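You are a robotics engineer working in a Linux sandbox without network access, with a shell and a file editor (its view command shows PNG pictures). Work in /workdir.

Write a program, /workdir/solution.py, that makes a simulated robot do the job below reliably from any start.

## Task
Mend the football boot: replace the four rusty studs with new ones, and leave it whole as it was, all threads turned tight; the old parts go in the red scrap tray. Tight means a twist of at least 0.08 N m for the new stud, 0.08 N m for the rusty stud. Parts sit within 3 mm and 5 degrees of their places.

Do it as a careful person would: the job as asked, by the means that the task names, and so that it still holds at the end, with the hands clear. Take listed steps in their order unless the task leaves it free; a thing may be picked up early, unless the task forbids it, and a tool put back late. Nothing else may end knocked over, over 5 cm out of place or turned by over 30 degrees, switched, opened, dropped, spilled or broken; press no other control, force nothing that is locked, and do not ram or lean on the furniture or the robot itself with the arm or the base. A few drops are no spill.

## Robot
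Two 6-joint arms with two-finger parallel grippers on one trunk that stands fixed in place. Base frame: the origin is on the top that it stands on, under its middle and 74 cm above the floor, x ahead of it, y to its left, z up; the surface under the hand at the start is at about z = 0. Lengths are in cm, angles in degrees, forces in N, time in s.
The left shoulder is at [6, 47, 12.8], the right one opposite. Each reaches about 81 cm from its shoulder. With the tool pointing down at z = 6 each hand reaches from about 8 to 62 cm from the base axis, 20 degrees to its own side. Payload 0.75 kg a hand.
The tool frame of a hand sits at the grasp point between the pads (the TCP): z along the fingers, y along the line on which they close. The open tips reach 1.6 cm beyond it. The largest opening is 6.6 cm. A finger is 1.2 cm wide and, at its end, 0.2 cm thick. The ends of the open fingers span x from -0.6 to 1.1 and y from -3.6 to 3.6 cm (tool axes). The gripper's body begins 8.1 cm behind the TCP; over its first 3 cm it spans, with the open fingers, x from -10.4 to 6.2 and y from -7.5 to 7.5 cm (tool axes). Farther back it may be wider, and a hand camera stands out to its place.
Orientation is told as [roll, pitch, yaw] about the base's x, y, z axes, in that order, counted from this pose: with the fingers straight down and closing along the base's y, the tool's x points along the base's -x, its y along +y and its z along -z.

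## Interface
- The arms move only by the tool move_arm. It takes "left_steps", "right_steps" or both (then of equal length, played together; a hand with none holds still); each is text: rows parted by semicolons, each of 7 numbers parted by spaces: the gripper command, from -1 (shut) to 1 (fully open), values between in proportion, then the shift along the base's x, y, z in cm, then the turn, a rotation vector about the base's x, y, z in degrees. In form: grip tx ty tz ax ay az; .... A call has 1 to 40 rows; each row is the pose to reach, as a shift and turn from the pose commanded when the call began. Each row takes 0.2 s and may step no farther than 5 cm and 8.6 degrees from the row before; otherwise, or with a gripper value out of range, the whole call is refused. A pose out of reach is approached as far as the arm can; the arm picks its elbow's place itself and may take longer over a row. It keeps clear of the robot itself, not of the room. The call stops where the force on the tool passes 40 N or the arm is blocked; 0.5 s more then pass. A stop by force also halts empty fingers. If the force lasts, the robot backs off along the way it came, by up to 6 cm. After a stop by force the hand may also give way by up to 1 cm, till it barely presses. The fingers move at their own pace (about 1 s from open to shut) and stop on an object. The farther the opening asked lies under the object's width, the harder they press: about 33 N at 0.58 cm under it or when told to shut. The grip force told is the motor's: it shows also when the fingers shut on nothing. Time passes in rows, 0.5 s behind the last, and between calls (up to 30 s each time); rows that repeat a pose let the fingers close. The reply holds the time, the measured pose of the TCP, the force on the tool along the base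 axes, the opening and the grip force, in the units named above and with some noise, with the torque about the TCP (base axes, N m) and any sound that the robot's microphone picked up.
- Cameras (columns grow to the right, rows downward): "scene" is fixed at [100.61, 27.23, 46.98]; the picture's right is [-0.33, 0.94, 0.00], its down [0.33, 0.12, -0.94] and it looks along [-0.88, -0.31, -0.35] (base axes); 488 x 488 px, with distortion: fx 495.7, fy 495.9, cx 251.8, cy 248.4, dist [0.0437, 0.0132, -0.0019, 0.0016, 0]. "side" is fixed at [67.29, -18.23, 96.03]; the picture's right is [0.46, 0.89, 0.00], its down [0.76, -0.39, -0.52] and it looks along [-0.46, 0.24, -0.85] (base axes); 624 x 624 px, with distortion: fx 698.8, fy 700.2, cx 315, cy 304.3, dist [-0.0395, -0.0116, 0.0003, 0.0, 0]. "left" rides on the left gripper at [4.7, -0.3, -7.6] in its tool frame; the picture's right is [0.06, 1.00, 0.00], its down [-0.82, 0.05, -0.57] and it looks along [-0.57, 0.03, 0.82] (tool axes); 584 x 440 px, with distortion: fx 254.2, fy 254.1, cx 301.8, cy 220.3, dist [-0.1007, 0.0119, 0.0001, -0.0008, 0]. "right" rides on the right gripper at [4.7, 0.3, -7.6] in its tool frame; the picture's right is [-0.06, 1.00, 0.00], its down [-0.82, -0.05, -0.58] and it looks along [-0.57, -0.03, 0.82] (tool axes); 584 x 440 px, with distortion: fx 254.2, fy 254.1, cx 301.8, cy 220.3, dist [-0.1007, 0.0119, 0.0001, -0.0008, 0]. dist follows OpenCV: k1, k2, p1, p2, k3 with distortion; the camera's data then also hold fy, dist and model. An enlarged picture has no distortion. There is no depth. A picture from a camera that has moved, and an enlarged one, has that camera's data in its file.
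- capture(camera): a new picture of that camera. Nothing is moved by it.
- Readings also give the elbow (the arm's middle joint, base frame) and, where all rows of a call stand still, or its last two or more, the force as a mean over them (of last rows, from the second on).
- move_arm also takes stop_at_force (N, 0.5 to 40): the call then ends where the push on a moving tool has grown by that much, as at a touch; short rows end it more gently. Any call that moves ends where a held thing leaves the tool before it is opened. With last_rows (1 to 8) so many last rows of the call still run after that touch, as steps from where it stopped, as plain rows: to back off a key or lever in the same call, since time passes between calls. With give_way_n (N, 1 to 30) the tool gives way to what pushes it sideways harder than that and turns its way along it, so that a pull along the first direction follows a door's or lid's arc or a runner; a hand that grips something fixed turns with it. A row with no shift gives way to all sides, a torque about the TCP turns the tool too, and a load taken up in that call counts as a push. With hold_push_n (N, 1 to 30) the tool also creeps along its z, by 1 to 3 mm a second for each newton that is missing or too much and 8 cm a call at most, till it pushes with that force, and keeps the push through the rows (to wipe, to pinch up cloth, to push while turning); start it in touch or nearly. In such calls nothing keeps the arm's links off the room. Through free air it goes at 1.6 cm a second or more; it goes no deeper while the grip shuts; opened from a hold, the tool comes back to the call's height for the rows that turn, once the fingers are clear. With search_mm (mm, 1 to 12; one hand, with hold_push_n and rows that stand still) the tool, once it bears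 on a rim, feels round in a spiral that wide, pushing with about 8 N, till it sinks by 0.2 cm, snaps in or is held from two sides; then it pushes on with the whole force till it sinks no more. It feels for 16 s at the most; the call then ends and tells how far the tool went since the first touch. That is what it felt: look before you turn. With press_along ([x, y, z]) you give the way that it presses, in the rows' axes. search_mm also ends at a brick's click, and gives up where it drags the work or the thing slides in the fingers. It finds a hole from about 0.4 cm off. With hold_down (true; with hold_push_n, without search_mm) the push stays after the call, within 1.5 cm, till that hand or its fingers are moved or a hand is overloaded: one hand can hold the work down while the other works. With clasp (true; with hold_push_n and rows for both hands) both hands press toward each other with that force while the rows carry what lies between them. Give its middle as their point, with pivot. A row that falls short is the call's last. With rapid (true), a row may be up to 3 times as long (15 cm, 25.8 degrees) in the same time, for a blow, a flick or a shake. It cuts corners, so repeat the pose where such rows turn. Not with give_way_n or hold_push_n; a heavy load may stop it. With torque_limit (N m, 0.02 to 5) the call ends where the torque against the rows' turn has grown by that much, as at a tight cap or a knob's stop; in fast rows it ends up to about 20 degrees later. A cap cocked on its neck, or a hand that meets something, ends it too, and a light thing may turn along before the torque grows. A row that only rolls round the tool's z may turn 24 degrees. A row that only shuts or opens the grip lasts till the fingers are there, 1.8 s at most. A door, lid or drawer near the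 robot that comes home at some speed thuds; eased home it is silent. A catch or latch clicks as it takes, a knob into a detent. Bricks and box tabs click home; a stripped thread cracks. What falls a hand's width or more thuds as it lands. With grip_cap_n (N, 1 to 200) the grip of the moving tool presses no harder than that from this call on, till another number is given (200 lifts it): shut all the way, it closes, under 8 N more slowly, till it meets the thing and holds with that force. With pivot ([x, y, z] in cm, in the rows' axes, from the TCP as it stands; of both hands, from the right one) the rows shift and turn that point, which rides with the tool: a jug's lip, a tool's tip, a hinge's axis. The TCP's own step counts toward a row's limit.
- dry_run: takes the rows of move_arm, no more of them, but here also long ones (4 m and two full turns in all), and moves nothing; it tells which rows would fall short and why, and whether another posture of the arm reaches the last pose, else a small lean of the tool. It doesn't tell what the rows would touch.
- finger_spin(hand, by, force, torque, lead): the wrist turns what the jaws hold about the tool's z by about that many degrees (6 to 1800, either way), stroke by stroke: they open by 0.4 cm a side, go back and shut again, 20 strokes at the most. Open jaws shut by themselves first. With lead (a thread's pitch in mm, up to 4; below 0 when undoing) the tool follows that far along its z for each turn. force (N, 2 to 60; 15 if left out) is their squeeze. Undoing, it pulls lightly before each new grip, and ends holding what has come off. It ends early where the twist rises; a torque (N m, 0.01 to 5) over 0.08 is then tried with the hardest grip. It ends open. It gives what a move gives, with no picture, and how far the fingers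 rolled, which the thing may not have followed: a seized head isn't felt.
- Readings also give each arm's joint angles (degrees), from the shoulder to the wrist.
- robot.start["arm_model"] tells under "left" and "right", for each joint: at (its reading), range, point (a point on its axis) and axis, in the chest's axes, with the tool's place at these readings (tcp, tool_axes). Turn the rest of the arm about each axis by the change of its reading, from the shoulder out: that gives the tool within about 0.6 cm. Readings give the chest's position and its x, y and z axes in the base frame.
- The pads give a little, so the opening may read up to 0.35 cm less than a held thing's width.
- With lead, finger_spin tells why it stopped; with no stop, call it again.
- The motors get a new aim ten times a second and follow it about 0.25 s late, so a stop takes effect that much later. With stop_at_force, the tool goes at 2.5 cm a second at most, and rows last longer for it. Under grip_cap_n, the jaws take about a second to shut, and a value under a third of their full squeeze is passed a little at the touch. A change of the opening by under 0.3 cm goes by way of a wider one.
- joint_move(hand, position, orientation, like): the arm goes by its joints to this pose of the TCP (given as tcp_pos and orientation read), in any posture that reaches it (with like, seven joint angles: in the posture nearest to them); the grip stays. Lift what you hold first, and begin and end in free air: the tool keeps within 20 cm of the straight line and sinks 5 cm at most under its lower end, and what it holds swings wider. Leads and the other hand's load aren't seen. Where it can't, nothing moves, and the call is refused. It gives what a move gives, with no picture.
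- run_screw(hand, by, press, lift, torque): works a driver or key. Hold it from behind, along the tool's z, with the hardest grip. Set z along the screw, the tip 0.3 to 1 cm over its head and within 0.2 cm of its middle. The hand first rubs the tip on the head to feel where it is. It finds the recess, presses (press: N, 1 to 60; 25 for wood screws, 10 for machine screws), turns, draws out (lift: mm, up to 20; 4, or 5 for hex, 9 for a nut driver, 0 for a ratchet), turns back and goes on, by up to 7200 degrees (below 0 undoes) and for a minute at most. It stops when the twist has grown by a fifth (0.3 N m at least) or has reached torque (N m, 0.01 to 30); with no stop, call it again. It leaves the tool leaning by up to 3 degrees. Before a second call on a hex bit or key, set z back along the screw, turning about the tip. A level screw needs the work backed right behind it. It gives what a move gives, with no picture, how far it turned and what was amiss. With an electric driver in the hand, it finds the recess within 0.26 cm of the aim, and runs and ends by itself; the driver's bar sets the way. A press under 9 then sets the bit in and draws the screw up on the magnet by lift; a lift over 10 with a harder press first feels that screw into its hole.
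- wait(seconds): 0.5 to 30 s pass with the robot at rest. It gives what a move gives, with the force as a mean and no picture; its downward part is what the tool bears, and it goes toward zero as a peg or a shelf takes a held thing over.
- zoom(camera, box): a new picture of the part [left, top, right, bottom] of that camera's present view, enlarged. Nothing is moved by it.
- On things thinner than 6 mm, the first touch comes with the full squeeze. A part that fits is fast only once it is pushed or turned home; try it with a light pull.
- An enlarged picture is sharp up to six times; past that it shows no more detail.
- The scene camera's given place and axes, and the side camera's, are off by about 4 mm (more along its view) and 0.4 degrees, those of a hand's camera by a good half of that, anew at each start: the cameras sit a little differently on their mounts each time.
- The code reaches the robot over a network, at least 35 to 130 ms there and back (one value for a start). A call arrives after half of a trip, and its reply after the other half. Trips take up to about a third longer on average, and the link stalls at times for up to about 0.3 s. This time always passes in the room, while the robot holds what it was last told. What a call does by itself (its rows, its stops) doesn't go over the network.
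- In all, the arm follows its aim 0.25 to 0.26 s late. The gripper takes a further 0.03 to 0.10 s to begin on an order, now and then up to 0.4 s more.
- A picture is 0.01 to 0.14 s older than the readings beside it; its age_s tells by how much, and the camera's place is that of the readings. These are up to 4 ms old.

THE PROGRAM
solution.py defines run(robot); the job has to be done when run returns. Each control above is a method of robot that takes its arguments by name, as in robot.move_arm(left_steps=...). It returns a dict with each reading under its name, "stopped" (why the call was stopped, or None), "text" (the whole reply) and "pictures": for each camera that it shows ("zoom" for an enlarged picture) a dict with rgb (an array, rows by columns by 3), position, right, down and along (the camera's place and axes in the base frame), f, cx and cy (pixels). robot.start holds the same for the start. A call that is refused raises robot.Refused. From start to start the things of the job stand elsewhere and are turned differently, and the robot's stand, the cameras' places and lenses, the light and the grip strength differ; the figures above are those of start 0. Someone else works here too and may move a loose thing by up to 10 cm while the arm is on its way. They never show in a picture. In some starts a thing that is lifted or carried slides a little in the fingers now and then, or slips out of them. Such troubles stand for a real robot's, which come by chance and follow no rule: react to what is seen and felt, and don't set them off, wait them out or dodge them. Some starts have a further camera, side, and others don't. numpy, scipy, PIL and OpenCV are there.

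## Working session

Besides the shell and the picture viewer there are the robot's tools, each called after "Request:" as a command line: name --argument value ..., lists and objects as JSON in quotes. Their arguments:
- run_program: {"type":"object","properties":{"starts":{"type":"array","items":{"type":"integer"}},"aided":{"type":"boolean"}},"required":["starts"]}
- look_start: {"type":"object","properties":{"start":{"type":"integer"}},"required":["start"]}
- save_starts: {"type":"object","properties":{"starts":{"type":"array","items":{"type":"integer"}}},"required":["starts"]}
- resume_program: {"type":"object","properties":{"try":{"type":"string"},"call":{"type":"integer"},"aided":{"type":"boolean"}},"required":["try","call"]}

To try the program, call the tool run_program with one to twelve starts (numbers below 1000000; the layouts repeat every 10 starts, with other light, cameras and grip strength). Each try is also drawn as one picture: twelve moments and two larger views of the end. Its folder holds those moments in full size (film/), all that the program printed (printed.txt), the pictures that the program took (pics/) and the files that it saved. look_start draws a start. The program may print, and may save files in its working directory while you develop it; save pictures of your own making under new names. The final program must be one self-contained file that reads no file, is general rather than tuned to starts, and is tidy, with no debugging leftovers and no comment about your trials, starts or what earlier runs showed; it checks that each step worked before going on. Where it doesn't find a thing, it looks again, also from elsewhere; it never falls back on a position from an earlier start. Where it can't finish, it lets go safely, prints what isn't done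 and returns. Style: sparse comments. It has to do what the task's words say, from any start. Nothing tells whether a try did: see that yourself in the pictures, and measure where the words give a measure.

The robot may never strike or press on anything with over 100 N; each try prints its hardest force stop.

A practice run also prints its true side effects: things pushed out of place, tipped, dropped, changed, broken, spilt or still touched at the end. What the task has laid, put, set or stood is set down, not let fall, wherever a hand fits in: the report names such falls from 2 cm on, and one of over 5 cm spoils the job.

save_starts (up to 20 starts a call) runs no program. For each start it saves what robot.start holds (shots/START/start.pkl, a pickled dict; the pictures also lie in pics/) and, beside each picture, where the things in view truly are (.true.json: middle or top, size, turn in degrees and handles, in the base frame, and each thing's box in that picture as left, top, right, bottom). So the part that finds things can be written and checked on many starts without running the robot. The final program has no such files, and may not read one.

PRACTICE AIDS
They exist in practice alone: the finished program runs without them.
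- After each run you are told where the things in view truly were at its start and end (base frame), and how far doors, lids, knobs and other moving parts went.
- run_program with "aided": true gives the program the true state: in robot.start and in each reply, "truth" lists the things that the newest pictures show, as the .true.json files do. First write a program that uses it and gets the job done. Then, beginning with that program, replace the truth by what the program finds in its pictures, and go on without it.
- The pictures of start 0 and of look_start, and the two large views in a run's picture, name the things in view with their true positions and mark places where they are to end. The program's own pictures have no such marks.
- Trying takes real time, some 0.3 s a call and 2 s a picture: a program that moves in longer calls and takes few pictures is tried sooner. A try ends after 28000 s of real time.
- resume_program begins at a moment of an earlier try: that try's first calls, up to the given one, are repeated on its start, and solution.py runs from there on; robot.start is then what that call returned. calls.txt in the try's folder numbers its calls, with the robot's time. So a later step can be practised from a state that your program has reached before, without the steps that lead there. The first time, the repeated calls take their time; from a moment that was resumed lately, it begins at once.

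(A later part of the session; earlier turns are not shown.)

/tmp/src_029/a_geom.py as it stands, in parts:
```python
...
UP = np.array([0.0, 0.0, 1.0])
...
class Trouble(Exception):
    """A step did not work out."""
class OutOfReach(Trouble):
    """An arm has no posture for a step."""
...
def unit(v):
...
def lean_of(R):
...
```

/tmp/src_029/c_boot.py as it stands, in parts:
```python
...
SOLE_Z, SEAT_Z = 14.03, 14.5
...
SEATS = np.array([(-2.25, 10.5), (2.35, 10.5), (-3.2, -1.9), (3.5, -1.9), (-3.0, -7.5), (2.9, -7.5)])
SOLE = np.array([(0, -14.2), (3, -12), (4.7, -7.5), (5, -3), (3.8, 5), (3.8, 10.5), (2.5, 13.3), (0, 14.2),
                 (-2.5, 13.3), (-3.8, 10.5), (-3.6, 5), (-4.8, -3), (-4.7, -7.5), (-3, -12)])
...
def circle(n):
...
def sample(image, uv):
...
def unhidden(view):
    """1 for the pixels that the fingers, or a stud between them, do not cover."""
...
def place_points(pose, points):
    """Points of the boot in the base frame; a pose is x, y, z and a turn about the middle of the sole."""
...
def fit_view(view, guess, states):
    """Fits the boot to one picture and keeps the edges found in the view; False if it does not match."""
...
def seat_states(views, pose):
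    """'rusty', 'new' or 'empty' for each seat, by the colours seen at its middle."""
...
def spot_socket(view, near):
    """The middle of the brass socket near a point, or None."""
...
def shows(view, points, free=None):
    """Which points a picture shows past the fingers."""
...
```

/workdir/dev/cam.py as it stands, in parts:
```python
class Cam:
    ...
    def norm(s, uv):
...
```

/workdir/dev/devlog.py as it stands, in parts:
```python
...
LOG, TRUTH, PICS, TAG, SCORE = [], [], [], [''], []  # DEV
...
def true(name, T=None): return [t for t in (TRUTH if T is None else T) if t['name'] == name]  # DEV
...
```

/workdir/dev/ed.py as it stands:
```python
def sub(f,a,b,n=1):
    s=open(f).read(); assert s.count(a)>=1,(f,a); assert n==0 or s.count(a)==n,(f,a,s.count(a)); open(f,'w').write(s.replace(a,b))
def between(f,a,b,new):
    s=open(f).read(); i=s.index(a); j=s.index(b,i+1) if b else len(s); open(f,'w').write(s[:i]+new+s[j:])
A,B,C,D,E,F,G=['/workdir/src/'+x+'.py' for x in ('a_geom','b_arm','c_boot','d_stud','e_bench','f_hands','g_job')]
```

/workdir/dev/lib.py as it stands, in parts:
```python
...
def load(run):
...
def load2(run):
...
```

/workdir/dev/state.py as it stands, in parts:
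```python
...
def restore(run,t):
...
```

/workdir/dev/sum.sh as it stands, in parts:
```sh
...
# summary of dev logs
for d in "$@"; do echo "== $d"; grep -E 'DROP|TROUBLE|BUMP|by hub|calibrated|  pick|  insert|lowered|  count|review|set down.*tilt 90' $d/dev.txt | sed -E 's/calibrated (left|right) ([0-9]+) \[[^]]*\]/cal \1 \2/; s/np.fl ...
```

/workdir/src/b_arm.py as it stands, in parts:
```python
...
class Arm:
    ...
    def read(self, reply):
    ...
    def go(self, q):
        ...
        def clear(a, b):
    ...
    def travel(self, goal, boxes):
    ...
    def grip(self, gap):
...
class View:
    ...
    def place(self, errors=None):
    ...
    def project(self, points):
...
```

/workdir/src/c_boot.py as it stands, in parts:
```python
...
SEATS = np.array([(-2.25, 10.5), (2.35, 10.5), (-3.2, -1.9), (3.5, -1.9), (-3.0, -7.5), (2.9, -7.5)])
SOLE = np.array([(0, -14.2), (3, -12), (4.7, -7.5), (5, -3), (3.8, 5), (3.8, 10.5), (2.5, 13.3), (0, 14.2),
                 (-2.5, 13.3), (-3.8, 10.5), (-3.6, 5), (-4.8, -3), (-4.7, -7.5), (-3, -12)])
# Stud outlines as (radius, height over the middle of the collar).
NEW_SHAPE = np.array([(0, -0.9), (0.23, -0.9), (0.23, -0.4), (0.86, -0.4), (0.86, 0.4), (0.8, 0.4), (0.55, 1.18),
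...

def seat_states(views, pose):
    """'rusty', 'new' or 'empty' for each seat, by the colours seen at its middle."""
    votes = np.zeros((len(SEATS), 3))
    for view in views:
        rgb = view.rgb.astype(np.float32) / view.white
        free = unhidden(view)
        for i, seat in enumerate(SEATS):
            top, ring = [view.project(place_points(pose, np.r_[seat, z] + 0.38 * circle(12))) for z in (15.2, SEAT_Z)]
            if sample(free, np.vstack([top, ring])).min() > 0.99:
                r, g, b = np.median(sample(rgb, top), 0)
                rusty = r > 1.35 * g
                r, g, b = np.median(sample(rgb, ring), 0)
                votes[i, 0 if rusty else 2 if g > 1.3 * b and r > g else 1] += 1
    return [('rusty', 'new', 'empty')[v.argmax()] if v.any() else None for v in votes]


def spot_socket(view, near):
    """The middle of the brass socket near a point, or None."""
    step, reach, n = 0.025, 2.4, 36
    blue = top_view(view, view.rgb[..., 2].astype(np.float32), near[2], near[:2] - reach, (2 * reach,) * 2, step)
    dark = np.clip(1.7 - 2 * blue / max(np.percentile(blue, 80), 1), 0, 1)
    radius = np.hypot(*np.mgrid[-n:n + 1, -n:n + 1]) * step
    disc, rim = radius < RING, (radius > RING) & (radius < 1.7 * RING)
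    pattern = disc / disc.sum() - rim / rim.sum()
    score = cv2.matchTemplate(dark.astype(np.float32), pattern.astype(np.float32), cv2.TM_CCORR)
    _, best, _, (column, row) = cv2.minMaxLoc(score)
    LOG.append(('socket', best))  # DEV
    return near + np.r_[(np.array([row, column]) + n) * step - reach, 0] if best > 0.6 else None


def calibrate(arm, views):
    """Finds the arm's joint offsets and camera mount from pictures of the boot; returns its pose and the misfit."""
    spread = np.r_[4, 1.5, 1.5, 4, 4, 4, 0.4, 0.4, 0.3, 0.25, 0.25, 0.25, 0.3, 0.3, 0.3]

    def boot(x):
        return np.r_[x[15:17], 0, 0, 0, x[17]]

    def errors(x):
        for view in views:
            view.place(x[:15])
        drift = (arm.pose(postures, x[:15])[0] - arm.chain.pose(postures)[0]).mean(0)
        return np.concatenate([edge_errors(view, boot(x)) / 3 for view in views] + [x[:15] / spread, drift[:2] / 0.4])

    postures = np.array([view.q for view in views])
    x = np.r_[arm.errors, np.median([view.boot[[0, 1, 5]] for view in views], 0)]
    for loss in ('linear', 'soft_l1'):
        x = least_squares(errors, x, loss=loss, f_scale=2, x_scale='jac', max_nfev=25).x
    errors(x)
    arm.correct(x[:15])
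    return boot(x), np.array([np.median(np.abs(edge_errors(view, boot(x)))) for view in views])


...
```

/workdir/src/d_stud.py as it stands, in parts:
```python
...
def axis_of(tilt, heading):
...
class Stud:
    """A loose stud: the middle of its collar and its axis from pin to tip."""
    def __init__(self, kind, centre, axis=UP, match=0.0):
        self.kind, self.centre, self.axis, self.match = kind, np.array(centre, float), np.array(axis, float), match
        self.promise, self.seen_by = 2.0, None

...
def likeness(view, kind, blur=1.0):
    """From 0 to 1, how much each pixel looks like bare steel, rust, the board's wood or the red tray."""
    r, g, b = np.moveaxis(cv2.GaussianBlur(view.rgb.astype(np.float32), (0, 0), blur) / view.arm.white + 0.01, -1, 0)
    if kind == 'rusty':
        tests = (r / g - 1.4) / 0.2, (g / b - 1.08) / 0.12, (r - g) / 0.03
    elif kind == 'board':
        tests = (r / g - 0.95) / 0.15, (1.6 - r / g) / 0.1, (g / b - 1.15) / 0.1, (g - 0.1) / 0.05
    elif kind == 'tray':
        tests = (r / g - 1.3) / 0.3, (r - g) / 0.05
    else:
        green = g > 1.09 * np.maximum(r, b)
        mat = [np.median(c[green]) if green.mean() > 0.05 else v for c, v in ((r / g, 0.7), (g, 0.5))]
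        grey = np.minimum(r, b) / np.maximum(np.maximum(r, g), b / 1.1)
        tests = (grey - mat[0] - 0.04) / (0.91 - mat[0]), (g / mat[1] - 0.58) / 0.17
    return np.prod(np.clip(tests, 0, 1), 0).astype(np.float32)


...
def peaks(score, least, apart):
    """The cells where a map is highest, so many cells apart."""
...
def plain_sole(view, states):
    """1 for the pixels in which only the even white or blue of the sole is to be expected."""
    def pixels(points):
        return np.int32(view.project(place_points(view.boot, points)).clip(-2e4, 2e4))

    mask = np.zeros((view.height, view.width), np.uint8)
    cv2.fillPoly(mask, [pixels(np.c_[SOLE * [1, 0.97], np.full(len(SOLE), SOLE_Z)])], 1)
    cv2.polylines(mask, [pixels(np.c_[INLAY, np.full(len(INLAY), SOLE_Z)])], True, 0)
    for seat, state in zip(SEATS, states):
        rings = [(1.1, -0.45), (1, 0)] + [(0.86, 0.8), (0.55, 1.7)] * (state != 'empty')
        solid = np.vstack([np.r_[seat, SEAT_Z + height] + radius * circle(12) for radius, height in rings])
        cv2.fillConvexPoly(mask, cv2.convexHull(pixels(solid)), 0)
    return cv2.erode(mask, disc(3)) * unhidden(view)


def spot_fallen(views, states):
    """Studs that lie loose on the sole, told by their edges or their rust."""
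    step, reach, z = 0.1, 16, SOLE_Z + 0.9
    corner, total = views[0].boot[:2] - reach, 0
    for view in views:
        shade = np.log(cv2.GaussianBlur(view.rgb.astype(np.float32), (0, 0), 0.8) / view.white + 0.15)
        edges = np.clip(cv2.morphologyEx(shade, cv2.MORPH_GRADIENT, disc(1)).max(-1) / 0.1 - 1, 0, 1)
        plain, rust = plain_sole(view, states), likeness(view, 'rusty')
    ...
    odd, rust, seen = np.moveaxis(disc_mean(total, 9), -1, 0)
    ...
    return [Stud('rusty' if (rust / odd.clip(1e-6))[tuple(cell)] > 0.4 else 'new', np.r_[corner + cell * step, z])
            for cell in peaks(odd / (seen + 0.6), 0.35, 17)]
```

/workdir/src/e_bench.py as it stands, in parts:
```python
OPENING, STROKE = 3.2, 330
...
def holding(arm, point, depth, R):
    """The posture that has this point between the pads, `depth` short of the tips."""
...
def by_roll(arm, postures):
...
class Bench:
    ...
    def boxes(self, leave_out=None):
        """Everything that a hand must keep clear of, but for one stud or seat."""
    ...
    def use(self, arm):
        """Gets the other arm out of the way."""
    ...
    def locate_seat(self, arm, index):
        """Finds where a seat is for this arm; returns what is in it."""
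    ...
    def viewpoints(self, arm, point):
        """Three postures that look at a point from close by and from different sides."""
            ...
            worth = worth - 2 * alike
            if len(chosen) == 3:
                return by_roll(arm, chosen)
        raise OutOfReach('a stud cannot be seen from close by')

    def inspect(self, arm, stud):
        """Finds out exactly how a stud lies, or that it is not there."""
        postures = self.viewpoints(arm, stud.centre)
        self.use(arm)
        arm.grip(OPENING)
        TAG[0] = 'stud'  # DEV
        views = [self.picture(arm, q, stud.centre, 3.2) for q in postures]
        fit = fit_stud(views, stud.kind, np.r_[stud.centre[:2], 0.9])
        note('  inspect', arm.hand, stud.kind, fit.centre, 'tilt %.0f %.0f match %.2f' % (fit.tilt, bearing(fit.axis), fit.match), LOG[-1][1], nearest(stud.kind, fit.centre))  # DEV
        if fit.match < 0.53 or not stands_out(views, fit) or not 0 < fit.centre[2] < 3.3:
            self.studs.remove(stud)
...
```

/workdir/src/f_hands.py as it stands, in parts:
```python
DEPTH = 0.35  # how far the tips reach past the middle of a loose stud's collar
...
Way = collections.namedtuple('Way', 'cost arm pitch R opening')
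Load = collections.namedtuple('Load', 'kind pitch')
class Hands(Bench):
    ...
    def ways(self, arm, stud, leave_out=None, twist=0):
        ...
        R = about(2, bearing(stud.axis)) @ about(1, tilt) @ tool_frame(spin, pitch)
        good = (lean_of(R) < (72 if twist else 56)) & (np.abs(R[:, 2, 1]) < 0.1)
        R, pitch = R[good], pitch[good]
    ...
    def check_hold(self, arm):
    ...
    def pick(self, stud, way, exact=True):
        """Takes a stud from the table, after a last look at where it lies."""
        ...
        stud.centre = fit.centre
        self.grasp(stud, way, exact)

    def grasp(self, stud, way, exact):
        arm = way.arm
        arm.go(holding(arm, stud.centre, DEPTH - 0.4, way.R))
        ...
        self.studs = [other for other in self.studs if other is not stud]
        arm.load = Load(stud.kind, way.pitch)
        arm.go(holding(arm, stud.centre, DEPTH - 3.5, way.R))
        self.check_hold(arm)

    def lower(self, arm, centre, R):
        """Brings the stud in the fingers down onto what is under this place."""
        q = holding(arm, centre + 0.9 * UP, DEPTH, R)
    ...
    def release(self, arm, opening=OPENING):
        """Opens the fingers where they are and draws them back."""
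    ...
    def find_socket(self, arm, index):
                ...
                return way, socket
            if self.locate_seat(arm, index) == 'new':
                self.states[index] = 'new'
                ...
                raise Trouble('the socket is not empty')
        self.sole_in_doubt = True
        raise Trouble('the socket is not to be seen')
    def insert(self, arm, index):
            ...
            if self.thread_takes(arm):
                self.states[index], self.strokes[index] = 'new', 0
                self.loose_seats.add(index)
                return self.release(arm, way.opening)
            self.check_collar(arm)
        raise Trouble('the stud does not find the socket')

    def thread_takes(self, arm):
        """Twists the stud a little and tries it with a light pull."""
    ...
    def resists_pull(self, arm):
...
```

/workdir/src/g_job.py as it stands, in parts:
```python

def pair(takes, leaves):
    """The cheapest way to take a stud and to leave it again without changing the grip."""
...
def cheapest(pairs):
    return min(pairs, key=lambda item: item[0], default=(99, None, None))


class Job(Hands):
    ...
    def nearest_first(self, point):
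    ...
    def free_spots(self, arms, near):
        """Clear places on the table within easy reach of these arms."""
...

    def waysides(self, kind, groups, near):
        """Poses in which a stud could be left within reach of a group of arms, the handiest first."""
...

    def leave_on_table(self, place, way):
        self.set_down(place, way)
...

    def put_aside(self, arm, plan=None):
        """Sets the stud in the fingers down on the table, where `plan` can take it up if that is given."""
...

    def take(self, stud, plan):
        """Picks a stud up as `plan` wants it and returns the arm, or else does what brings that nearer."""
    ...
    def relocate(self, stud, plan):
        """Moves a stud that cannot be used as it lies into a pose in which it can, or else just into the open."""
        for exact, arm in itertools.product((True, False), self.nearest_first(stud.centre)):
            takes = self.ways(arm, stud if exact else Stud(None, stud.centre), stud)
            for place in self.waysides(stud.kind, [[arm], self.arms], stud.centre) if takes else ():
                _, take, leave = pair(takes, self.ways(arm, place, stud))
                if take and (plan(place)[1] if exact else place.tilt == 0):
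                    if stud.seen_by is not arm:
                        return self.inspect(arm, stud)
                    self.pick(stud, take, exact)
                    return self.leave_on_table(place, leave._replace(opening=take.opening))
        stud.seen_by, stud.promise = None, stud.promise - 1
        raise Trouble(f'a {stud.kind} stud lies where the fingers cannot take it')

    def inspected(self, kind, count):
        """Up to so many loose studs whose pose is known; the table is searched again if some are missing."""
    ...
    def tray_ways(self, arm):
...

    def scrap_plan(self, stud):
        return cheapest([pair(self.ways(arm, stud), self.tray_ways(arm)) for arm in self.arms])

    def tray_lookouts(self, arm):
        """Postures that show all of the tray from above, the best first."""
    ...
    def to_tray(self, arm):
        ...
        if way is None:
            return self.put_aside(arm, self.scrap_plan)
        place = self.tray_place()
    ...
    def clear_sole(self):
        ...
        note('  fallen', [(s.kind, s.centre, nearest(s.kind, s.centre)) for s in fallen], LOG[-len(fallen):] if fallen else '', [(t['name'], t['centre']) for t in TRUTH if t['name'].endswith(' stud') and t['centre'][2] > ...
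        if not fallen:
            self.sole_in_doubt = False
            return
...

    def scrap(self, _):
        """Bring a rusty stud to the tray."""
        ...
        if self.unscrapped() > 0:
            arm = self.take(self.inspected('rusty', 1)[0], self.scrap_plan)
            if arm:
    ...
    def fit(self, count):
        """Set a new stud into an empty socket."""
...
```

View /workdir/v/m.png

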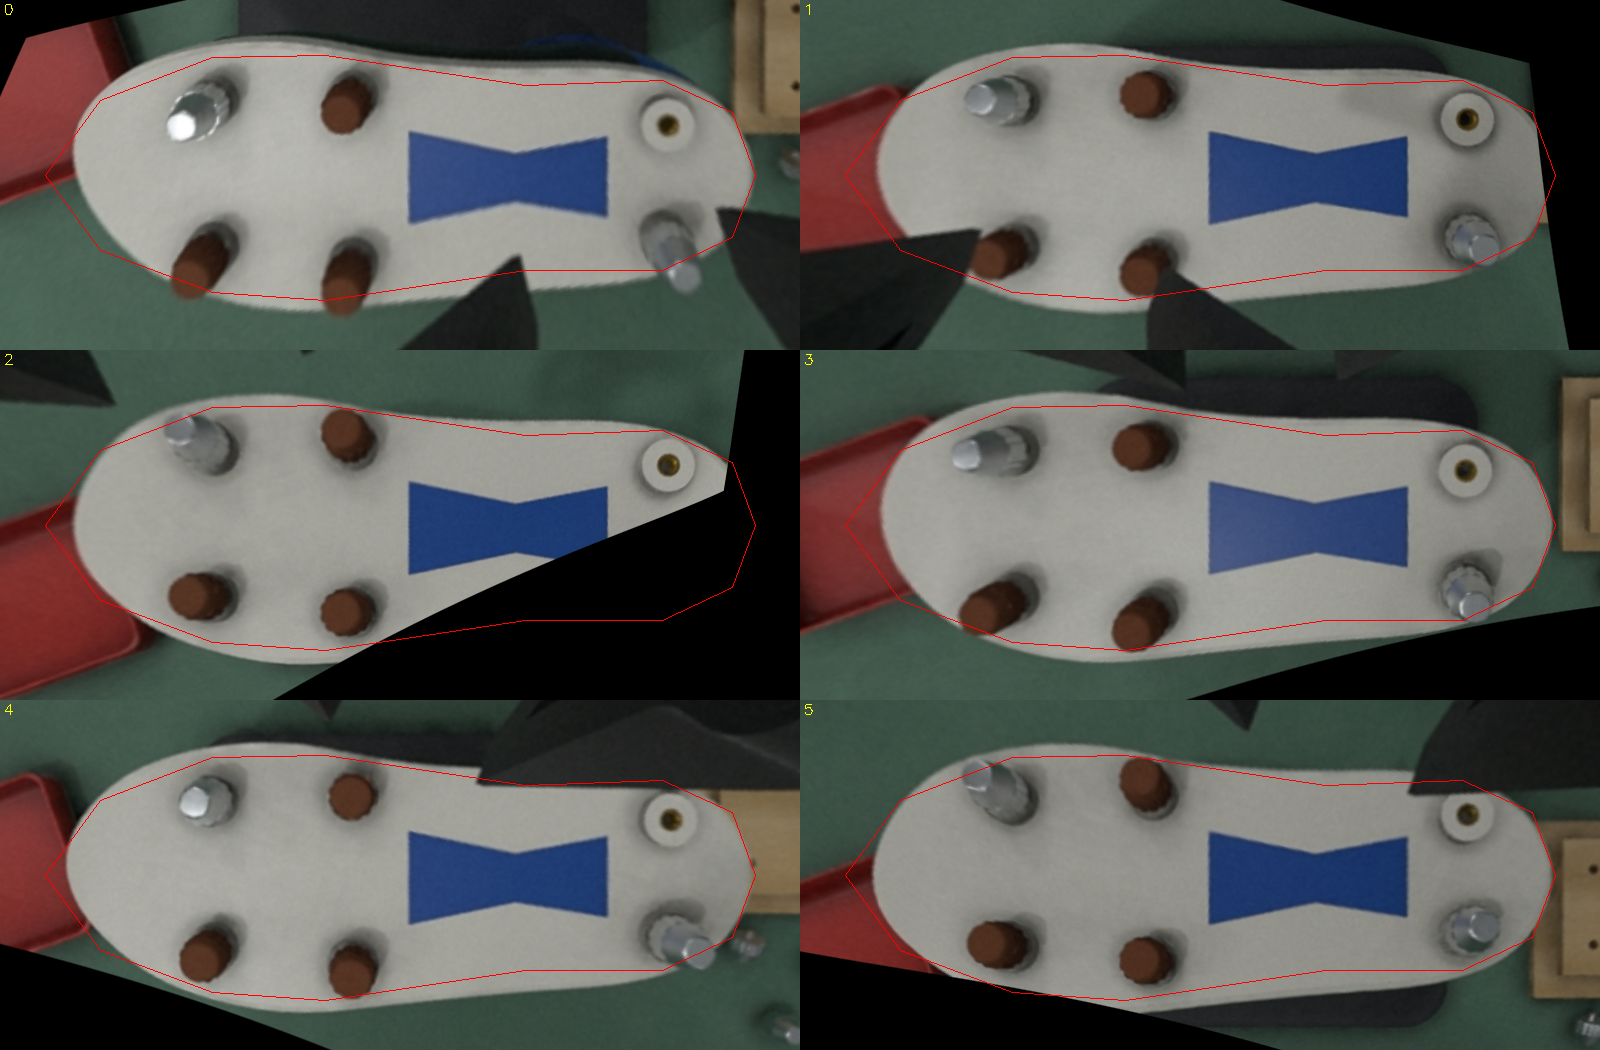

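```bash
cd /workdir && cat > /tmp/e2.py <<'EOF'
exec(open('dev/ed.py').read())
between(C,"SOLE = np.array","# Stud outlines",'''SOLE = np.array([(-0.4, -12.8), (1.6, -12.1), (3.2, -10.4), (4.6, -7.5), (5.2, -3.5), (4.1, 8), (3.7, 10.8), (2.4, 13),
                 (0, 14), (-2.5, 13), (-3.8, 10.5), (-4.1, 2), (-5, -4.5), (-4.8, -7.5), (-3.9, -10.2), (-2.4, -12)])
''')
sub(D,"tests = (r / g - 1.4) / 0.2, (g / b - 1.08) / 0.12, (r - g) / 0.03","tests = (r / g - 1.34) / 0.15, (g / b - 1.1) / 0.12, (r - g) / 0.03")
sub(D,"np.c_[SOLE * [1, 0.97], np.full","np.c_[0.98 * SOLE, np.full")
sub(D,'''    for seat, state in zip(SEATS, states):
        rings = [(1.1, -0.45), (1, 0)] + [(0.86, 0.8), (0.55, 1.7)] * (state != 'empty')
''','''    for seat, state in (pair for pair in zip(SEATS, states) if pair[1] != 'covered'):
        rings = [(1.1, -0.45), (1, 0)] + [(0.86, 0.8), (0.55, 1.7)] * (state != 'empty')
''')
sub(D,'''    step, reach, z = 0.1, 16, SOLE_Z + 0.9
    corner, total = views[0].boot[:2] - reach, 0
''','''    step, reach, z = 0.1, 16, SOLE_Z + 0.9
    corner, total = views[0].boot[:2] - reach, 0
    states = ['covered' if state == 'empty' and seen in ('new', 'rusty') else state
              for state, seen in zip(states, seat_states(views, views[0].boot))]
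''')
sub(E,"if fit.match < 0.53 or","if fit.match < (0.53 if stud.kind == 'new' else 0.35) or")
EOF
python3 /tmp/e2.py; cat > dev/t32.py <<'EOF'
exec(open('dev/lib.py').read())
def state_at(d,t):
    es=[e for e in d['log'] if e[0]=='state' and e[1]<=t]
    return es[-1][2],es[-1][5]
for run in sys.argv[1:]:
    d,arms,V=load2(run); groups=[]
    for v in V:
        if v.tag in('sole','review') and v.dist.any():
            if groups and len(groups[-1])<6 and v.t-groups[-1][-1].t<8: groups[-1].append(v)
            else: groups.append([v])
    out=[]
    for g in groups:
        boot,st=state_at(d,g[0].t)
        for v in g: v.place(v.errors)
        g=[v for v in g if fit_view(v,boot,st)]
        if len(g)<3: print('few',len(g)); continue
        LOG.clear(); F=spot_fallen(g,st); b=true('football boot',g[0].truth); 
        if not b: continue
        off=np.mean([v.boot[:2] for v in g],0)-b[0]['centre'][:2]
        seats=[place_points(g[0].boot,np.r_[s,SEAT_Z])[:2] for s in SEATS]
        T={tuple(t['centre']):t for v in g for t in v.truth if t['name'].endswith(' stud') and t['centre'][2]>13}
        T=[t for t in T.values() if all(np.linalg.norm(s-off-t['centre'][:2])>1.3 for s,x in zip(seats,st) if x!='empty')]
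        if not F and not T: out.append('%.2f'%SCORE[0].max()); continue
        print(run[-2:],'t %.0f'%g[0].t,len(g),'found',[(s.kind,(s.centre[:2]-off).round(1).tolist(),l[1],'seat %.2f'%min(np.linalg.norm(s.centre[:2]-x) for x in seats)) for s,l in zip(F,LOG)],'true',[(t['name'][:-5],t['centre'],t['tilt']) for t in T],'max %.2f'%SCORE[0].max())
    print(run[-2:],'clear:',' '.join(out))
EOF
python3 dev/t32.py 031_start67 031_start68 031_start69 031_start71
```

```text
67 t 368 6 found [('rusty', [28.9, -2.7], 0.89, 'seat 0.25'), ('new', [29.3, 9.3], 0.5, 'seat 0.63')] true [('rusty', [28.8, -2.6, 15.3], 0)] max 0.89
67 t 410 6 found [('new', [29.7, 9.0], 0.67, 'seat 0.79'), ('new', [28.4, -2.7], 0.44, 'seat 0.41')] true [] max 0.67
67 t 556 6 found [('rusty', [35.5, -2.6], 0.87, 'seat 0.01'), ('new', [29.7, 9.1], 0.56, 'seat 0.71'), ('new', [28.3, -2.8], 0.45, 'seat 0.55')] true [('rusty', [35.5, -2.6, 15.3], 0)] max 0.87
67 t 620 6 found [('rusty', [35.5, -2.6], 0.83, 'seat 0.01'), ('new', [29.8, 9.1], 0.58, 'seat 0.71'), ('new', [28.5, -2.5], 0.44, 'seat 0.30')] true [('rusty', [35.5, -2.6, 15.3], 0)] max 0.83
67 t 683 6 found [('rusty', [35.5, -2.6], 0.88, 'seat 0.01'), ('new', [29.5, 9.2], 0.53, 'seat 0.67'), ('new', [28.5, -2.3], 0.39, 'seat 0.42')] true [('rusty', [35.5, -2.6, 15.3], 0)] max 0.88
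67 t 746 6 found [('rusty', [35.5, -2.6], 0.86, 'seat 0.01'), ('new', [29.6, 9.2], 0.53, 'seat 0.64'), ('new', [29.0, -2.4], 0.46, 'seat 0.27')] true [('rusty', [35.5, -2.6, 15.3], 0)] max 0.86
67 t 786 6 found [('new', [35.3, -2.5], 0.57, 'seat 0.55'), ('new', [29.5, 9.2], 0.57, 'seat 0.67'), ('new', [28.8, -2.4], 0.45, 'seat 0.43')] true [] max 0.57
67 t 943 6 found [('rusty', [33.7, -4.6], 0.86, 'seat 3.00'), ('new', [34.7, -7.8], 0.54, 'seat 0.78'), ('new', [29.3, 9.3], 0.49, 'seat 0.64'), ('new', [28.7, -2.7], 0.39, 'seat 0.46')] true [('rusty', [33.8, -4.5, 14.9], 0)] max 0.86
67 t 982 6 found [('new', [30.0, 9.1], 0.49, 'seat 0.57'), ('new', [29.4, -3.3], 0.4, 'seat 0.57'), ('new', [35.4, -8.7], 0.39, 'seat 0.47'), ('new', [35.9, -3.1], 0.37, 'seat 0.49')] true [] max 0.49
67 t 1119 5 found [('new', [35.1, -7.4], 0.65, 'seat 0.79'), ('new', [31.6, 2.1], 0.44, 'seat 5.38')] true [('new', [31.3, 2.1, 15.0], 112)] max 0.65
67 clear: 0.08 0.04
68 t 197 6 found [('rusty', [34.5, 1.3], 0.9, 'seat 4.03')] true [('rusty', [34.5, 1.3, 14.9], 0)] max 0.90
68 t 477 6 found [('rusty', [28.9, -2.5], 0.9, 'seat 0.14'), ('new', [29.7, 9.1], 0.68, 'seat 0.71')] true [('rusty', [28.8, -2.6, 15.3], 0)] max 0.90
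68 t 537 6 found [('rusty', [28.8, -2.6], 0.89, 'seat 0.01'), ('new', [29.8, 9.1], 0.64, 'seat 0.71')] true [('rusty', [28.8, -2.6, 15.3], 0)] max 0.89
68 t 612 6 found [('rusty', [28.8, -2.5], 0.88, 'seat 0.09')] true [('rusty', [28.8, -2.6, 15.3], 0)] max 0.88
68 t 675 6 found [('rusty', [28.8, -2.5], 0.87, 'seat 0.13')] true [('rusty', [28.8, -2.6, 15.3], 0)] max 0.87
68 t 735 6 found [('rusty', [28.9, -2.5], 0.91, 'seat 0.14'), ('new', [29.5, 9.3], 0.69, 'seat 0.59'), ('new', [27.2, -2.4], 0.38, 'seat 1.60')] true [('rusty', [28.8, -2.6, 15.3], 0)] max 0.91
68 t 924 6 found [('rusty', [28.8, -2.5], 0.89, 'seat 0.10'), ('new', [27.1, -2.6], 0.36, 'seat 1.70')] true [('rusty', [28.8, -2.6, 15.3], 0)] max 0.89
68 t 1192 6 found [('new', [29.9, 9.2], 0.61, 'seat 0.60'), ('new', [34.5, -7.7], 0.51, 'seat 0.64')] true [] max 0.61
68 clear: 0.08 0.08 0.07 0.08
69 t 199 6 found [('rusty', [29.8, 9.8], 0.85, 'seat 0.07')] true [('rusty', [29.7, 9.8, 15.3], 0)] max 0.85
69 t 233 6 found [('rusty', [29.8, 9.9], 0.87, 'seat 0.11')] true [('rusty', [29.7, 9.8, 15.3], 0)] max 0.87
69 t 261 6 found [('rusty', [29.8, 10.1], 0.89, 'seat 0.10')] true [('rusty', [29.7, 10.1, 15.3], 0)] max 0.89
69 t 290 6 found [('rusty', [29.7, 10.0], 0.83, 'seat 0.08')] true [('rusty', [29.7, 10.1, 15.3], 0)] max 0.83
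69 t 358 6 found [('rusty', [29.7, 10.1], 0.86, 'seat 0.10')] true [('rusty', [29.7, 10.1, 15.3], 0)] max 0.86
69 clear: 0.04 0.04 0.09
71 t 201 6 found [('rusty', [33.4, 10.4], 0.76, 'seat 4.60')] true [('rusty', [33.2, 10.3, 14.9], 180)] max 0.76
71 t 795 6 found [('rusty', [38.7, 11.8], 0.83, 'seat 3.07')] true [('rusty', [38.7, 11.9, 14.8], 28)] max 0.83
71 clear: 0.14 0.14 0.09 0.11 0.15 0.13 0.11 0.13 0.10 0.11 0.11 0.11
```

```bash
cd /workdir && cat > /tmp/e3.py <<'EOF'
exec(open('dev/ed.py').read())
between(C,"def seat_states","def spot_socket",'')
sub(C,"def calibrate(arm",'''def seat_states(views, pose):
    """'rusty', 'new' or 'empty' for each seat; None if no picture shows it."""
    votes = np.zeros((len(SEATS), 3))
    for view in views:
        rgb, free = view.rgb.astype(np.float32) / view.white, unhidden(view)
        for vote, seat in zip(votes, place_points(pose, np.c_[SEATS, np.full(len(SEATS), SEAT_Z)])):
            top = seat + 0.7 * UP + 0.38 * circle(12)
            if shows(view, np.vstack([top, seat + 0.8 * circle(12)]), free).all() and unit(view.p - seat)[2] > 0.5:
                r, g, _ = np.median(sample(rgb, view.project(top)), 0)
                vote[2 if spot_socket(view, seat) is not None else 0 if r > 1.35 * g else 1] += 1
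    return [('rusty', 'new', 'empty')[vote.argmax()] if vote.any() else None for vote in votes]


def calibrate(arm''')
EOF
python3 /tmp/e3.py; cat > dev/t33.py <<'EOF'
exec(open('dev/lib.py').read())
def state_at(d,t):
    es=[e for e in d['log'] if e[0]=='state' and e[1]<=t]
    return es[-1][2],es[-1][5]
conf=collections.Counter(); sc=collections.defaultdict(list)
for run in sys.argv[1:]:
    d,arms,V=load2(run)
    for v in [v for v in V if v.tag in('sole','review','seat') and v.dist.any()][::2]:
        boot,st=state_at(d,v.t); v.place(v.errors); b=true('football boot',v.truth)
        if not b or not fit_view(v,boot,st): continue
        B=np.r_[b[0]['centre'][:2],0,0,0,b[0]['yaw']+90]
        LOG.clear(); S=seat_states([v],boot if v.tag!='seat' else v.boot); L=[l[1] for l in LOG if l[0]=='socket']
        for i,s in enumerate(S):
            if s is None: continue
            score=L.pop(0); P=place_points(B,np.r_[SEATS[i],15]); t=[t['name'][:-5] for t in v.truth if t['name'].endswith(' stud') and np.linalg.norm(P-t['centre'])<1]
            t=t[0] if t else st[i] if st[i]=='empty' else '?'+str(st[i])
            conf[v.tag,t,s]+=1; sc[t].append(score)
for k in sorted(conf): print(k,conf[k])
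for k in sc: print(k,np.percentile(sc[k],[0,2,10,50,90,98,100]))
EOF
time python3 dev/t33.py 031_start67 031_start68 031_start69 031_start71 027_start40 027_start46 027_start64 029_start57
```

```text
('review', 'new', 'new') 77
('seat', 'empty', 'empty') 22
('seat', 'empty', 'new') 1
('seat', 'new', 'new') 74
('seat', 'rusty', 'rusty') 52
('sole', 'empty', 'empty') 120
('sole', 'empty', 'new') 2
('sole', 'new', 'new') 222
('sole', 'rusty', 'rusty') 169
rusty [0.26 0.28 0.3  0.36 0.39 0.41 0.45]
new [0.19 0.21 0.25 0.32 0.41 0.47 0.51]
empty [0.57 0.61 0.67 0.81 0.9  0.91 0.93]
real	0m16.265s
user	0m15.959s
sys	0m0.435s
```

```bash
cd /workdir && cat > /tmp/e4.py <<'EOF'
exec(open('dev/ed.py').read())
sub(C,"if best > 0.6 else None","if best > 0.56 else None")
sub(F,'''        self.grasp(stud, way, exact)

''','''        self.grasp(stud, way, exact)
        self.lift(stud, way)

''')
sub(F,'''        arm.load = Load(stud.kind, way.pitch)
        arm.go(holding(arm, stud.centre, DEPTH - 3.5, way.R))
        self.check_hold(arm)
''','''        arm.load = Load(stud.kind, way.pitch)

    def lift(self, stud, way):
        way.arm.go(holding(way.arm, stud.centre, DEPTH - 3.5, way.R))
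        self.check_hold(way.arm)
''')
between(F,"            if self.locate_seat(arm, index) == 'new':","        self.sole_in_doubt = True",'''            if self.locate_seat(arm, index) in ('new', 'rusty'):
                break
''')
sub(F,'''                self.states[index], self.strokes[index] = 'new', 0
                self.loose_seats.add(index)
                return self.release(arm, way.opening)
''','''                return self.leave_in_seat(way, index)
''')
sub(F,'''    def thread_takes(self, arm):''','''    def leave_in_seat(self, way, index):
        self.states[index], self.strokes[index] = way.arm.load.kind, 0
        self.loose_seats.add(index)
        self.release(way.arm, way.opening)

    def thread_takes(self, arm):''')
between(G,"        if not fallen:\n","    def scrap(self",'''        self.sole_in_doubt = bool(fallen)
        if fallen:
            self.take_off_sole(fallen[self.setbacks % len(fallen)])

''')
sub(G,'''    def inspected(self, kind, count):''','''    def take_off_sole(self, stud):
        """Moves a stud from the sole to the table, unless it proves to be caught in a socket's thread."""
        sockets = [index for index, state in enumerate(self.states)
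                   if state == 'empty' and np.linalg.norm(self.seat(index) - stud.centre) < 1.3]
        stud.centre[2] += 0.4 * len(sockets)
        ways = [way for arm in self.arms for way in self.ways(arm, Stud(None, stud.centre)).values()]
        way = min(ways, key=lambda way: way.cost, default=None)
        if way is None:
            raise Trouble('it lies where the fingers cannot take it')
        self.use(way.arm)
        way.arm.grip(way.opening)
        way.arm.travel(holding(way.arm, stud.centre, DEPTH - 3.5, way.R), self.boxes())
        self.grasp(stud, way, exact=False)
        if sockets and self.resists_pull(way.arm):
            return self.leave_in_seat(way, sockets[0])
        self.lift(stud, way)
        self.put_aside(way.arm)

    def inspected(self, kind, count):''')
EOF
python3 /tmp/e4.py; python3 dev/t32.py 031_start67 031_start68 | cut -c1-200; sed -E 's/np.float64//g; s/array//g' runs/031_start69/dev.txt | awk '/DROP left/{f=1} f' | grep -v "hold\|pull\|  tray\|  seat\|stock" | sed -n 18,60p | cut -c1-230
```

```text
67 t 368 6 found [('rusty', [28.9, -2.7], 0.7179642915725708, 'seat 0.25')] true [('rusty', [28.8, -2.6, 15.3], 0)] max 0.89
67 t 556 6 found [('rusty', [35.5, -2.6], 0.7060214877128601, 'seat 0.01')] true [('rusty', [35.5, -2.6, 15.3], 0)] max 0.87
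67 t 620 6 found [('rusty', [35.5, -2.6], 0.7803645133972168, 'seat 0.01')] true [('rusty', [35.5, -2.6, 15.3], 0)] max 0.83
67 t 683 6 found [('rusty', [35.5, -2.6], 0.843580424785614, 'seat 0.01')] true [('rusty', [35.5, -2.6, 15.3], 0)] max 0.88
67 t 746 6 found [('rusty', [35.5, -2.6], 0.8146711587905884, 'seat 0.01')] true [('rusty', [35.5, -2.6, 15.3], 0)] max 0.86
67 t 943 6 found [('rusty', [33.7, -4.6], 0.7588690519332886, 'seat 3.00')] true [('rusty', [33.8, -4.5, 14.9], 0)] max 0.86
67 t 1119 5 found [('new', [31.6, 2.1], 0.2529726028442383, 'seat 5.38')] true [('new', [31.3, 2.1, 15.0], 112)] max 0.44
67 clear: 0.07 0.04 0.05 0.08 0.04
68 t 197 6 found [('rusty', [34.5, 1.3], 0.8525911569595337, 'seat 4.03')] true [('rusty', [34.5, 1.3, 14.9], 0)] max 0.90
68 t 477 6 found [('rusty', [28.9, -2.5], 0.841792106628418, 'seat 0.14')] true [('rusty', [28.8, -2.6, 15.3], 0)] max 0.90
68 t 537 6 found [('rusty', [28.8, -2.6], 0.8082131147384644, 'seat 0.01')] true [('rusty', [28.8, -2.6, 15.3], 0)] max 0.89
68 t 612 6 found [('rusty', [28.8, -2.5], 0.8508001565933228, 'seat 0.09')] true [('rusty', [28.8, -2.6, 15.3], 0)] max 0.88
68 t 675 6 found [('rusty', [28.8, -2.5], 0.8107308149337769, 'seat 0.13')] true [('rusty', [28.8, -2.6, 15.3], 0)] max 0.87
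68 t 735 6 found [('rusty', [28.9, -2.5], 0.29999077320098877, 'seat 0.14'), ('new', [27.2, -2.4], 0.36735960841178894, 'seat 1.60')] true [('rusty', [28.8, -2.6, 15.3], 0)] max 0.91
68 t 924 6 found [('rusty', [28.8, -2.5], 0.8605622053146362, 'seat 0.10'), ('new', [27.1, -2.6], 0.8476638793945312, 'seat 1.70')] true [('rusty', [28.8, -2.6, 15.3], 0)] max 0.89
68 clear: 0.08 0.08 0.07 0.08 0.08
  fallen []  []
STEP scrap [1] 304.7
  count 0  0
TROUBLE no loose rusty stud is to be seen
STEP clear_sole [] 352.7
  fallen [('rusty', ([29.33, 10.67, 14.93]), (0.77, [29.7, 10.1, 15.3], 0, 105.0))] [('peak', 0.4)] []
     gap 1.63 [-0.15 -0.06  0.06] 32.8
  set down left [52.  42.   0.9] tilt 0 lean 0 [-0.04 -0.01  0.21] 1.63 394.5
STEP clear_sole [] 397.7
  fallen [('new', ([ 31.5 , -12.91,  14.93]), (5.65, [28.9, -7.9, 15.1], 0, -90.0))] [('peak', 0.38)] []
     gap 0.0 [-0.05 -0.04  0.02] 25.5
TROUBLE the fingers missed the collar
STEP scrap [1] 428.6
  inspect left rusty [51.63 41.85  1.11] tilt 0 0 match 0.72 [(2.04, 0), (2.0, 90), (1.99, 90), (1.85, 180)] (0.66, [52.2, 41.6, 0.9], 0, 59.0)
  pick left rusty pitch 0 lean 0 cost 0.0 3.2 shift [0.02 0.02 0.  ] match 0.81 (0.65, [52.2, 41.6, 0.9], 0, 59.0)
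     gap 1.63 [ 0.03  0.   -0.04] 32.8
  set down left [14.  14.   0.9] tilt 0 lean 0 [-0.07  0.07 -0.06] 1.63 470.4
STEP scrap [1] 473.4
  inspect left rusty [13.93 14.04  0.87] tilt 0 0 match 0.68 [(1.89, 0), (1.88, 90), (1.86, 90), (1.71, 180)] (0.62, [14.5, 13.8, 0.9], 0, -1.0)
TROUBLE a stud cannot be seen from close by
STEP scrap [1] 483.4
  inspect right rusty [13.85 14.25  0.6 ] tilt 0 0 match 0.76 [(2.1, 0), (2.04, 90), (1.99, 90), (1.9, 180)] (0.85, [14.5, 13.8, 0.9], 0, -1.0)
STEP scrap [1] 497.0
       by hub right [81. 40. 61.  4. 59. 36.] [ 82.  52.  41.   3.  75. 171.] False False
  pick right rusty pitch 10 lean 10 cost 2.9 3.2 shift [-0.11 -0.4   0.  ] match 0.85 (0.82, [14.5, 13.8, 0.9], 0, -1.0)
TROUBLE the stud is no longer where it was seen
STEP scrap [1] 511.4
  inspect left rusty [13.94 14.06  0.89] tilt 0 0 match 0.72 [(1.99, 0), (1.96, 90), (1.95, 90), (1.81, 180)] (0.61, [14.5, 13.8, 0.9], 0, -1.0)
TROUBLE a stud cannot be seen from close by
STEP remove [2] 526.8
  count 0  0
  set down right [ 35.64 -25.55   1.3 ] tilt 0 lean 0 [ 0.04 -0.02 -0.06] 1.63 624.9
STEP remove [3] 627.7
  count 1 [('peak', 0.4)] 1
  set down right [ 35.56 -22.75   1.3 ] tilt 0 lean 0 [ 0.05  0.   -0.36] 1.63 723.4
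STEP remove [5] 726.1
  count 2 [('peak', 0.4), ('peak', 0.39)] 2
  set down right [ 35.71 -28.35   1.3 ] tilt 0 lean 0 [ 0.07  0.02 -0.05] 1.63 817.8
STEP fit [4] 820.6
  inspect left new [42.12 24.85  1.08] tilt 0 0 match 0.73 [(0.81, 0), (0.68, 111), (0.67, 33), (0.64, 111)] (0.63, [42.7, 24.6, 1.1], 0, 176.0)
  inspect left new [39.6  37.03  1.08] tilt 0 0 match 0.74 [(0.83, 0), (0.72, 111), (0.71, 33), (0.67, 33)] (0.64, [40.2, 36.8, 1.1], 0, -66.0)
  inspect left new [41.24 13.58  1.05] tilt 0 0 match 0.74 [(0.8, 0), (0.6, 33), (0.55, 33), (0.53, 111)] (0.63, [41.8, 13.3, 1.1], 0, -18.0)
  inspect left new [19.62 24.74  0.98] tilt 0 0 match 0.75 [(0.83, 0), (0.69, 33), (0.69, 33), (0.68, 111)] (0.64, [20.2, 24.5, 1.1], 0, -167.0)
```

```bash
cd /workdir && cat > /tmp/e5.py <<'EOF'
exec(open('dev/ed.py').read())
sub(D,"peaks(odd / (seen + 0.6), 0.35, 17)","peaks(odd / (seen + 0.6), 0.28, 18)")
sub(D,"self.promise, self.seen_by = 2.0, None","self.promise, self.seen_by, self.hidden_from = 2.0, None, set()")
sub(E,'''            if len(chosen) == 3:
                return by_roll(arm, chosen)
        raise OutOfReach('a stud cannot be seen from close by')
''','''            if len(chosen) == 3:
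                break
        return by_roll(arm, chosen)
''')
sub(E,'''        postures = self.viewpoints(arm, stud.centre)
''','''        postures = self.viewpoints(arm, stud.centre)
        if len(postures) < 3:
            stud.hidden_from.add(arm)
            raise OutOfReach('a stud cannot be seen from close by')
''')
sub(F,"good = (lean_of(R) < (72 if twist else 56)) & (np.abs(R[:, 2, 1]) < 0.1)","good = (lean_of(R) < (72 if twist else 56)) & (np.abs(R[:, 2, 1]) < 0.1) & (arm not in stud.hidden_from)")
between(G,"    def waysides","    def leave_on_table",'''    def waysides(self, kind, arm, near):
        """Groups of poses in which an arm could leave a stud, the handiest first."""
        spots = [*self.free_spots(self.arms, near), *self.free_spots([arm], near)]
        yield [Stud(kind, spot) for spot in spots]
        for spot in spots[4::2] + spots[:4:2]:
            yield [Stud(kind, spot, axis_of(90, heading)) for heading in range(0, 360, 30)]

    def best_wayside(self, kind, takes, plan, near, stud=None):
        """One of the grips `takes`, the way to leave the stud with it where `plan` can take it up, and that place."""
        arm = next(iter(takes.values())).arm
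        for places in self.waysides(kind, arm, near):
            options = [(*pair(takes, self.ways(arm, place, stud)), place) for place in places]
            cost, *choice = cheapest([(cost + plan(place)[0] + 0.02 * np.linalg.norm(place.centre - near), take, leave, place)
                                      for cost, take, leave, place in options if take])
            if cost < HOPELESS:
                return choice

''')
between(G,"    def put_aside","    def take(self",'''    def put_aside(self, arm, plan=anywhere):
        """Sets the stud in the fingers down on the table, where `plan` can take it up."""
        held = {arm.load.pitch: Way(0, arm, arm.load.pitch, arm.R, OPENING)}
        choice = self.best_wayside(arm.load.kind, held, plan, arm.p)
        if choice is None:
            raise Trouble('there is no room to set the stud down')
        self.leave_on_table(choice[2], choice[1])

''')
between(G,"        for exact, arm in itertools.product((True, False)","    def take_off_sole",'''        for exact, arm in itertools.product((True, False), self.nearest_first(stud.centre)):
            takes = arm not in stud.hidden_from and self.ways(arm, stud if exact else Stud(None, stud.centre), stud)
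            choice = takes and self.best_wayside(stud.kind, takes, plan if exact else anywhere, stud.centre, stud)
            if choice and stud.seen_by is not arm:
                return self.inspect(arm, stud)
            if choice:
                take, leave, place = choice
                self.pick(stud, take, exact)
                return self.leave_on_table(place, leave._replace(opening=take.opening))
        stud.seen_by, stud.promise, stud.hidden_from = None, stud.promise - 1, set()
        raise Trouble(f'a {stud.kind} stud lies where the fingers cannot take it')

''')
sub(G,'''def pair(takes, leaves):''','''HOPELESS = 99


def pair(takes, leaves):''')
sub(G,'''default=(99, None, None))
''','''default=(HOPELESS, None, None))


def anywhere(stud):
    """The plan that any resting place suits."""
    return 0, None, None
''')
between(G,"    def scrap_plan","    def tray_lookouts",'''    def scrap_plan(self):
        """Gives for a stud the cheapest pair of ways from where it lies into the tray."""
        leaves = {arm: self.tray_ways(arm) for arm in self.arms}
        return lambda stud: cheapest([pair(self.ways(arm, stud), leaves[arm]) for arm in self.arms if leaves[arm]])

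''')
sub(G,"return self.put_aside(arm, self.scrap_plan)","return self.put_aside(arm, self.scrap_plan())")
sub(G,"[0], self.scrap_plan)","[0], self.scrap_plan())")
sub(G,'''        self.lift(stud, way)
        self.put_aside(way.arm)
''','''        self.lift(stud, way)
        (self.to_tray if stud.kind == 'rusty' else self.put_aside)(way.arm)
''')
EOF
python3 /tmp/e5.py; sed -n 1,75p src/g_job.py; cat > /tmp/t.py <<'EOF'
exec(open('dev/state.py').read())
for run,t in (('031_start69',428),('031_start71',254),('031_start68',977)):
    J=restore(run,t); L,R=J.arms
    for arm in J.arms:
        for near in (J.seat(0),np.array([52,42,1.])):
            held={0:Way(0,arm,0,arm.R,OPENING)}
            for name,plan in (('scrap',J.scrap_plan()),('any',anywhere)):
                t0=time.time(); c=J.best_wayside('rusty',held,plan,near); print(run,arm.hand,near,name,c and c[2].centre,c and '%.1f %.1f'%(c[1].cost,plan(c[2])[0]),'%.1fs'%(time.time()-t0))
EOF
python3 /tmp/t.py
```

```text
HOPELESS = 99


def pair(takes, leaves):
    """The cheapest way to take a stud and to leave it again without changing the grip."""
    pairs = [(takes[pitch].cost + leaves[pitch].cost, takes[pitch], leaves[pitch]) for pitch in takes if pitch in leaves]
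    return cheapest(pairs)


def cheapest(pairs):
    return min(pairs, key=lambda item: item[0], default=(HOPELESS, None, None))


def anywhere(stud):
    """The plan that any resting place suits."""
    return 0, None, None


class Job(Hands):
    """Decides what is to be done next, and what to do when a step fails."""

    def __init__(self, robot):
        super().__init__(robot)
        self.surveyed, self.worn = set(), set()
        self.in_scrap, self.reviewed = [], False
        self.failures = collections.Counter()

    def nearest_first(self, point):
        return sorted(self.arms, key=lambda arm: np.linalg.norm(point[:2] - arm.chain.shoulder[:2]))

    def turner(self, index, preferred=None):
        arms = self.nearest_first(self.seat(index))
        return min(arms, key=lambda arm: self.over_seat(arm, index)[1] - 3 * (arm is preferred))

    def free_spots(self, arms, near):
        """Clear places on the table within easy reach of these arms."""
        x, y = grid(range(12, 56, 2), range(-44, 45, 2))
        points, boxes = np.c_[x, y, np.full(len(x), 0.9)], self.boxes()
        room = np.minimum(box_distance(points, boxes) + 4, box_distance(points + 10 * UP, boxes))
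        reach = np.array([np.linalg.norm((points - arm.chain.shoulder)[:, :2], axis=1) for arm in arms])
        worth = np.minimum(room, 14) - 0.5 * np.maximum(np.abs(reach - 40) - 6, 0).max(0)
        worth = np.where((room > 7) & ~self.in_tray(points), worth - 0.05 * np.linalg.norm(points - near, axis=1), -99)
        for _ in range(4):
            spot = points[worth.argmax()]
            worth[np.linalg.norm(points - spot, axis=1) < 6] = -99
            yield spot

    def waysides(self, kind, arm, near):
        """Groups of poses in which an arm could leave a stud, the handiest first."""
        spots = [*self.free_spots(self.arms, near), *self.free_spots([arm], near)]
        yield [Stud(kind, spot) for spot in spots]
        for spot in spots[4::2] + spots[:4:2]:
            yield [Stud(kind, spot, axis_of(90, heading)) for heading in range(0, 360, 30)]

    def best_wayside(self, kind, takes, plan, near, stud=None):
        """One of the grips `takes`, the way to leave the stud with it where `plan` can take it up, and that place."""
        arm = next(iter(takes.values())).arm
        for places in self.waysides(kind, arm, near):
            options = [(*pair(takes, self.ways(arm, place, stud)), place) for place in places]
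            cost, *choice = cheapest([(cost + plan(place)[0] + 0.02 * np.linalg.norm(place.centre - near), take, leave, place)
                                      for cost, take, leave, place in options if take])
            if cost < HOPELESS:
                return choice

    def leave_on_table(self, place, way):
        self.set_down(place, way)
        self.studs.append(place)

    def put_aside(self, arm, plan=anywhere):
        """Sets the stud in the fingers down on the table, where `plan` can take it up."""
        held = {arm.load.pitch: Way(0, arm, arm.load.pitch, arm.R, OPENING)}
        choice = self.best_wayside(arm.load.kind, held, plan, arm.p)
        if choice is None:
031_start69 left [29.14  9.96 14.44] scrap [16.   8.   0.9] 0.1 0.2 10.2s
031_start69 left [29.14  9.96 14.44] any [14.  14.   0.9] 0.0 0.0 5.7s
031_start69 left [52. 42.  1.] scrap [16.   6.   0.9] 0.1 0.2 8.1s
031_start69 left [52. 42.  1.] any [44.  44.   0.9] 0.0 0.0 5.1s
031_start69 right [29.14  9.96 14.44] scrap [16.   6.   0.9] 0.1 0.2 8.3s
031_start69 right [29.14  9.96 14.44] any [16.   6.   0.9] 0.1 0.0 4.1s
031_start69 right [52. 42.  1.] scrap [16.   6.   0.9] 0.1 0.2 8.4s
031_start69 right [52. 42.  1.] any [16.   6.   0.9] 0.1 0.0 4.1s
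031_start71 left [35.11 14.9  14.44] scrap [18.   2.   0.9] 0.0 0.0 7.7s
031_start71 left [35.11 14.9  14.44] any [22.  20.   0.9] 0.0 0.0 4.7s
031_start71 left [52. 42.  1.] scrap [18.   2.   0.9] 0.0 0.0 7.8s
031_start71 left [52. 42.  1.] any [52.  44.   0.9] 0.0 0.0 4.8s
031_start71 right [35.11 14.9  14.44] scrap [18.   0.   0.9] 0.0 0.0 10.9s
031_start71 right [35.11 14.9  14.44] any [18.   0.   0.9] 0.0 0.0 5.6s
031_start71 right [52. 42.  1.] scrap [18.   0.   0.9] 0.0 0.0 11.2s
031_start71 right [52. 42.  1.] any [18.   0.   0.9] 0.0 0.0 5.5s
031_start68 left [30.09  9.87 14.5 ] scrap [16.   6.   0.9] 0.1 0.1 9.2s
031_start68 left [30.09  9.87 14.5 ] any [16.  10.   0.9] 0.0 0.0 5.4s
031_start68 left [52. 42.  1.] scrap [16.   6.   0.9] 0.1 0.1 8.4s
031_start68 left [52. 42.  1.] any [50.  42.   0.9] 0.0 0.0 4.7s
031_start68 right [30.09  9.87 14.5 ] scrap [16.   6.   0.9] 0.1 0.1 8.2s
031_start68 right [30.09  9.87 14.5 ] any [16.   6.   0.9] 0.1 0.0 3.9s
031_start68 right [52. 42.  1.] scrap [16.   6.   0.9] 0.1 0.1 7.1s
031_start68 right [52. 42.  1.] any [16.   6.   0.9] 0.1 0.0 3.6s
```

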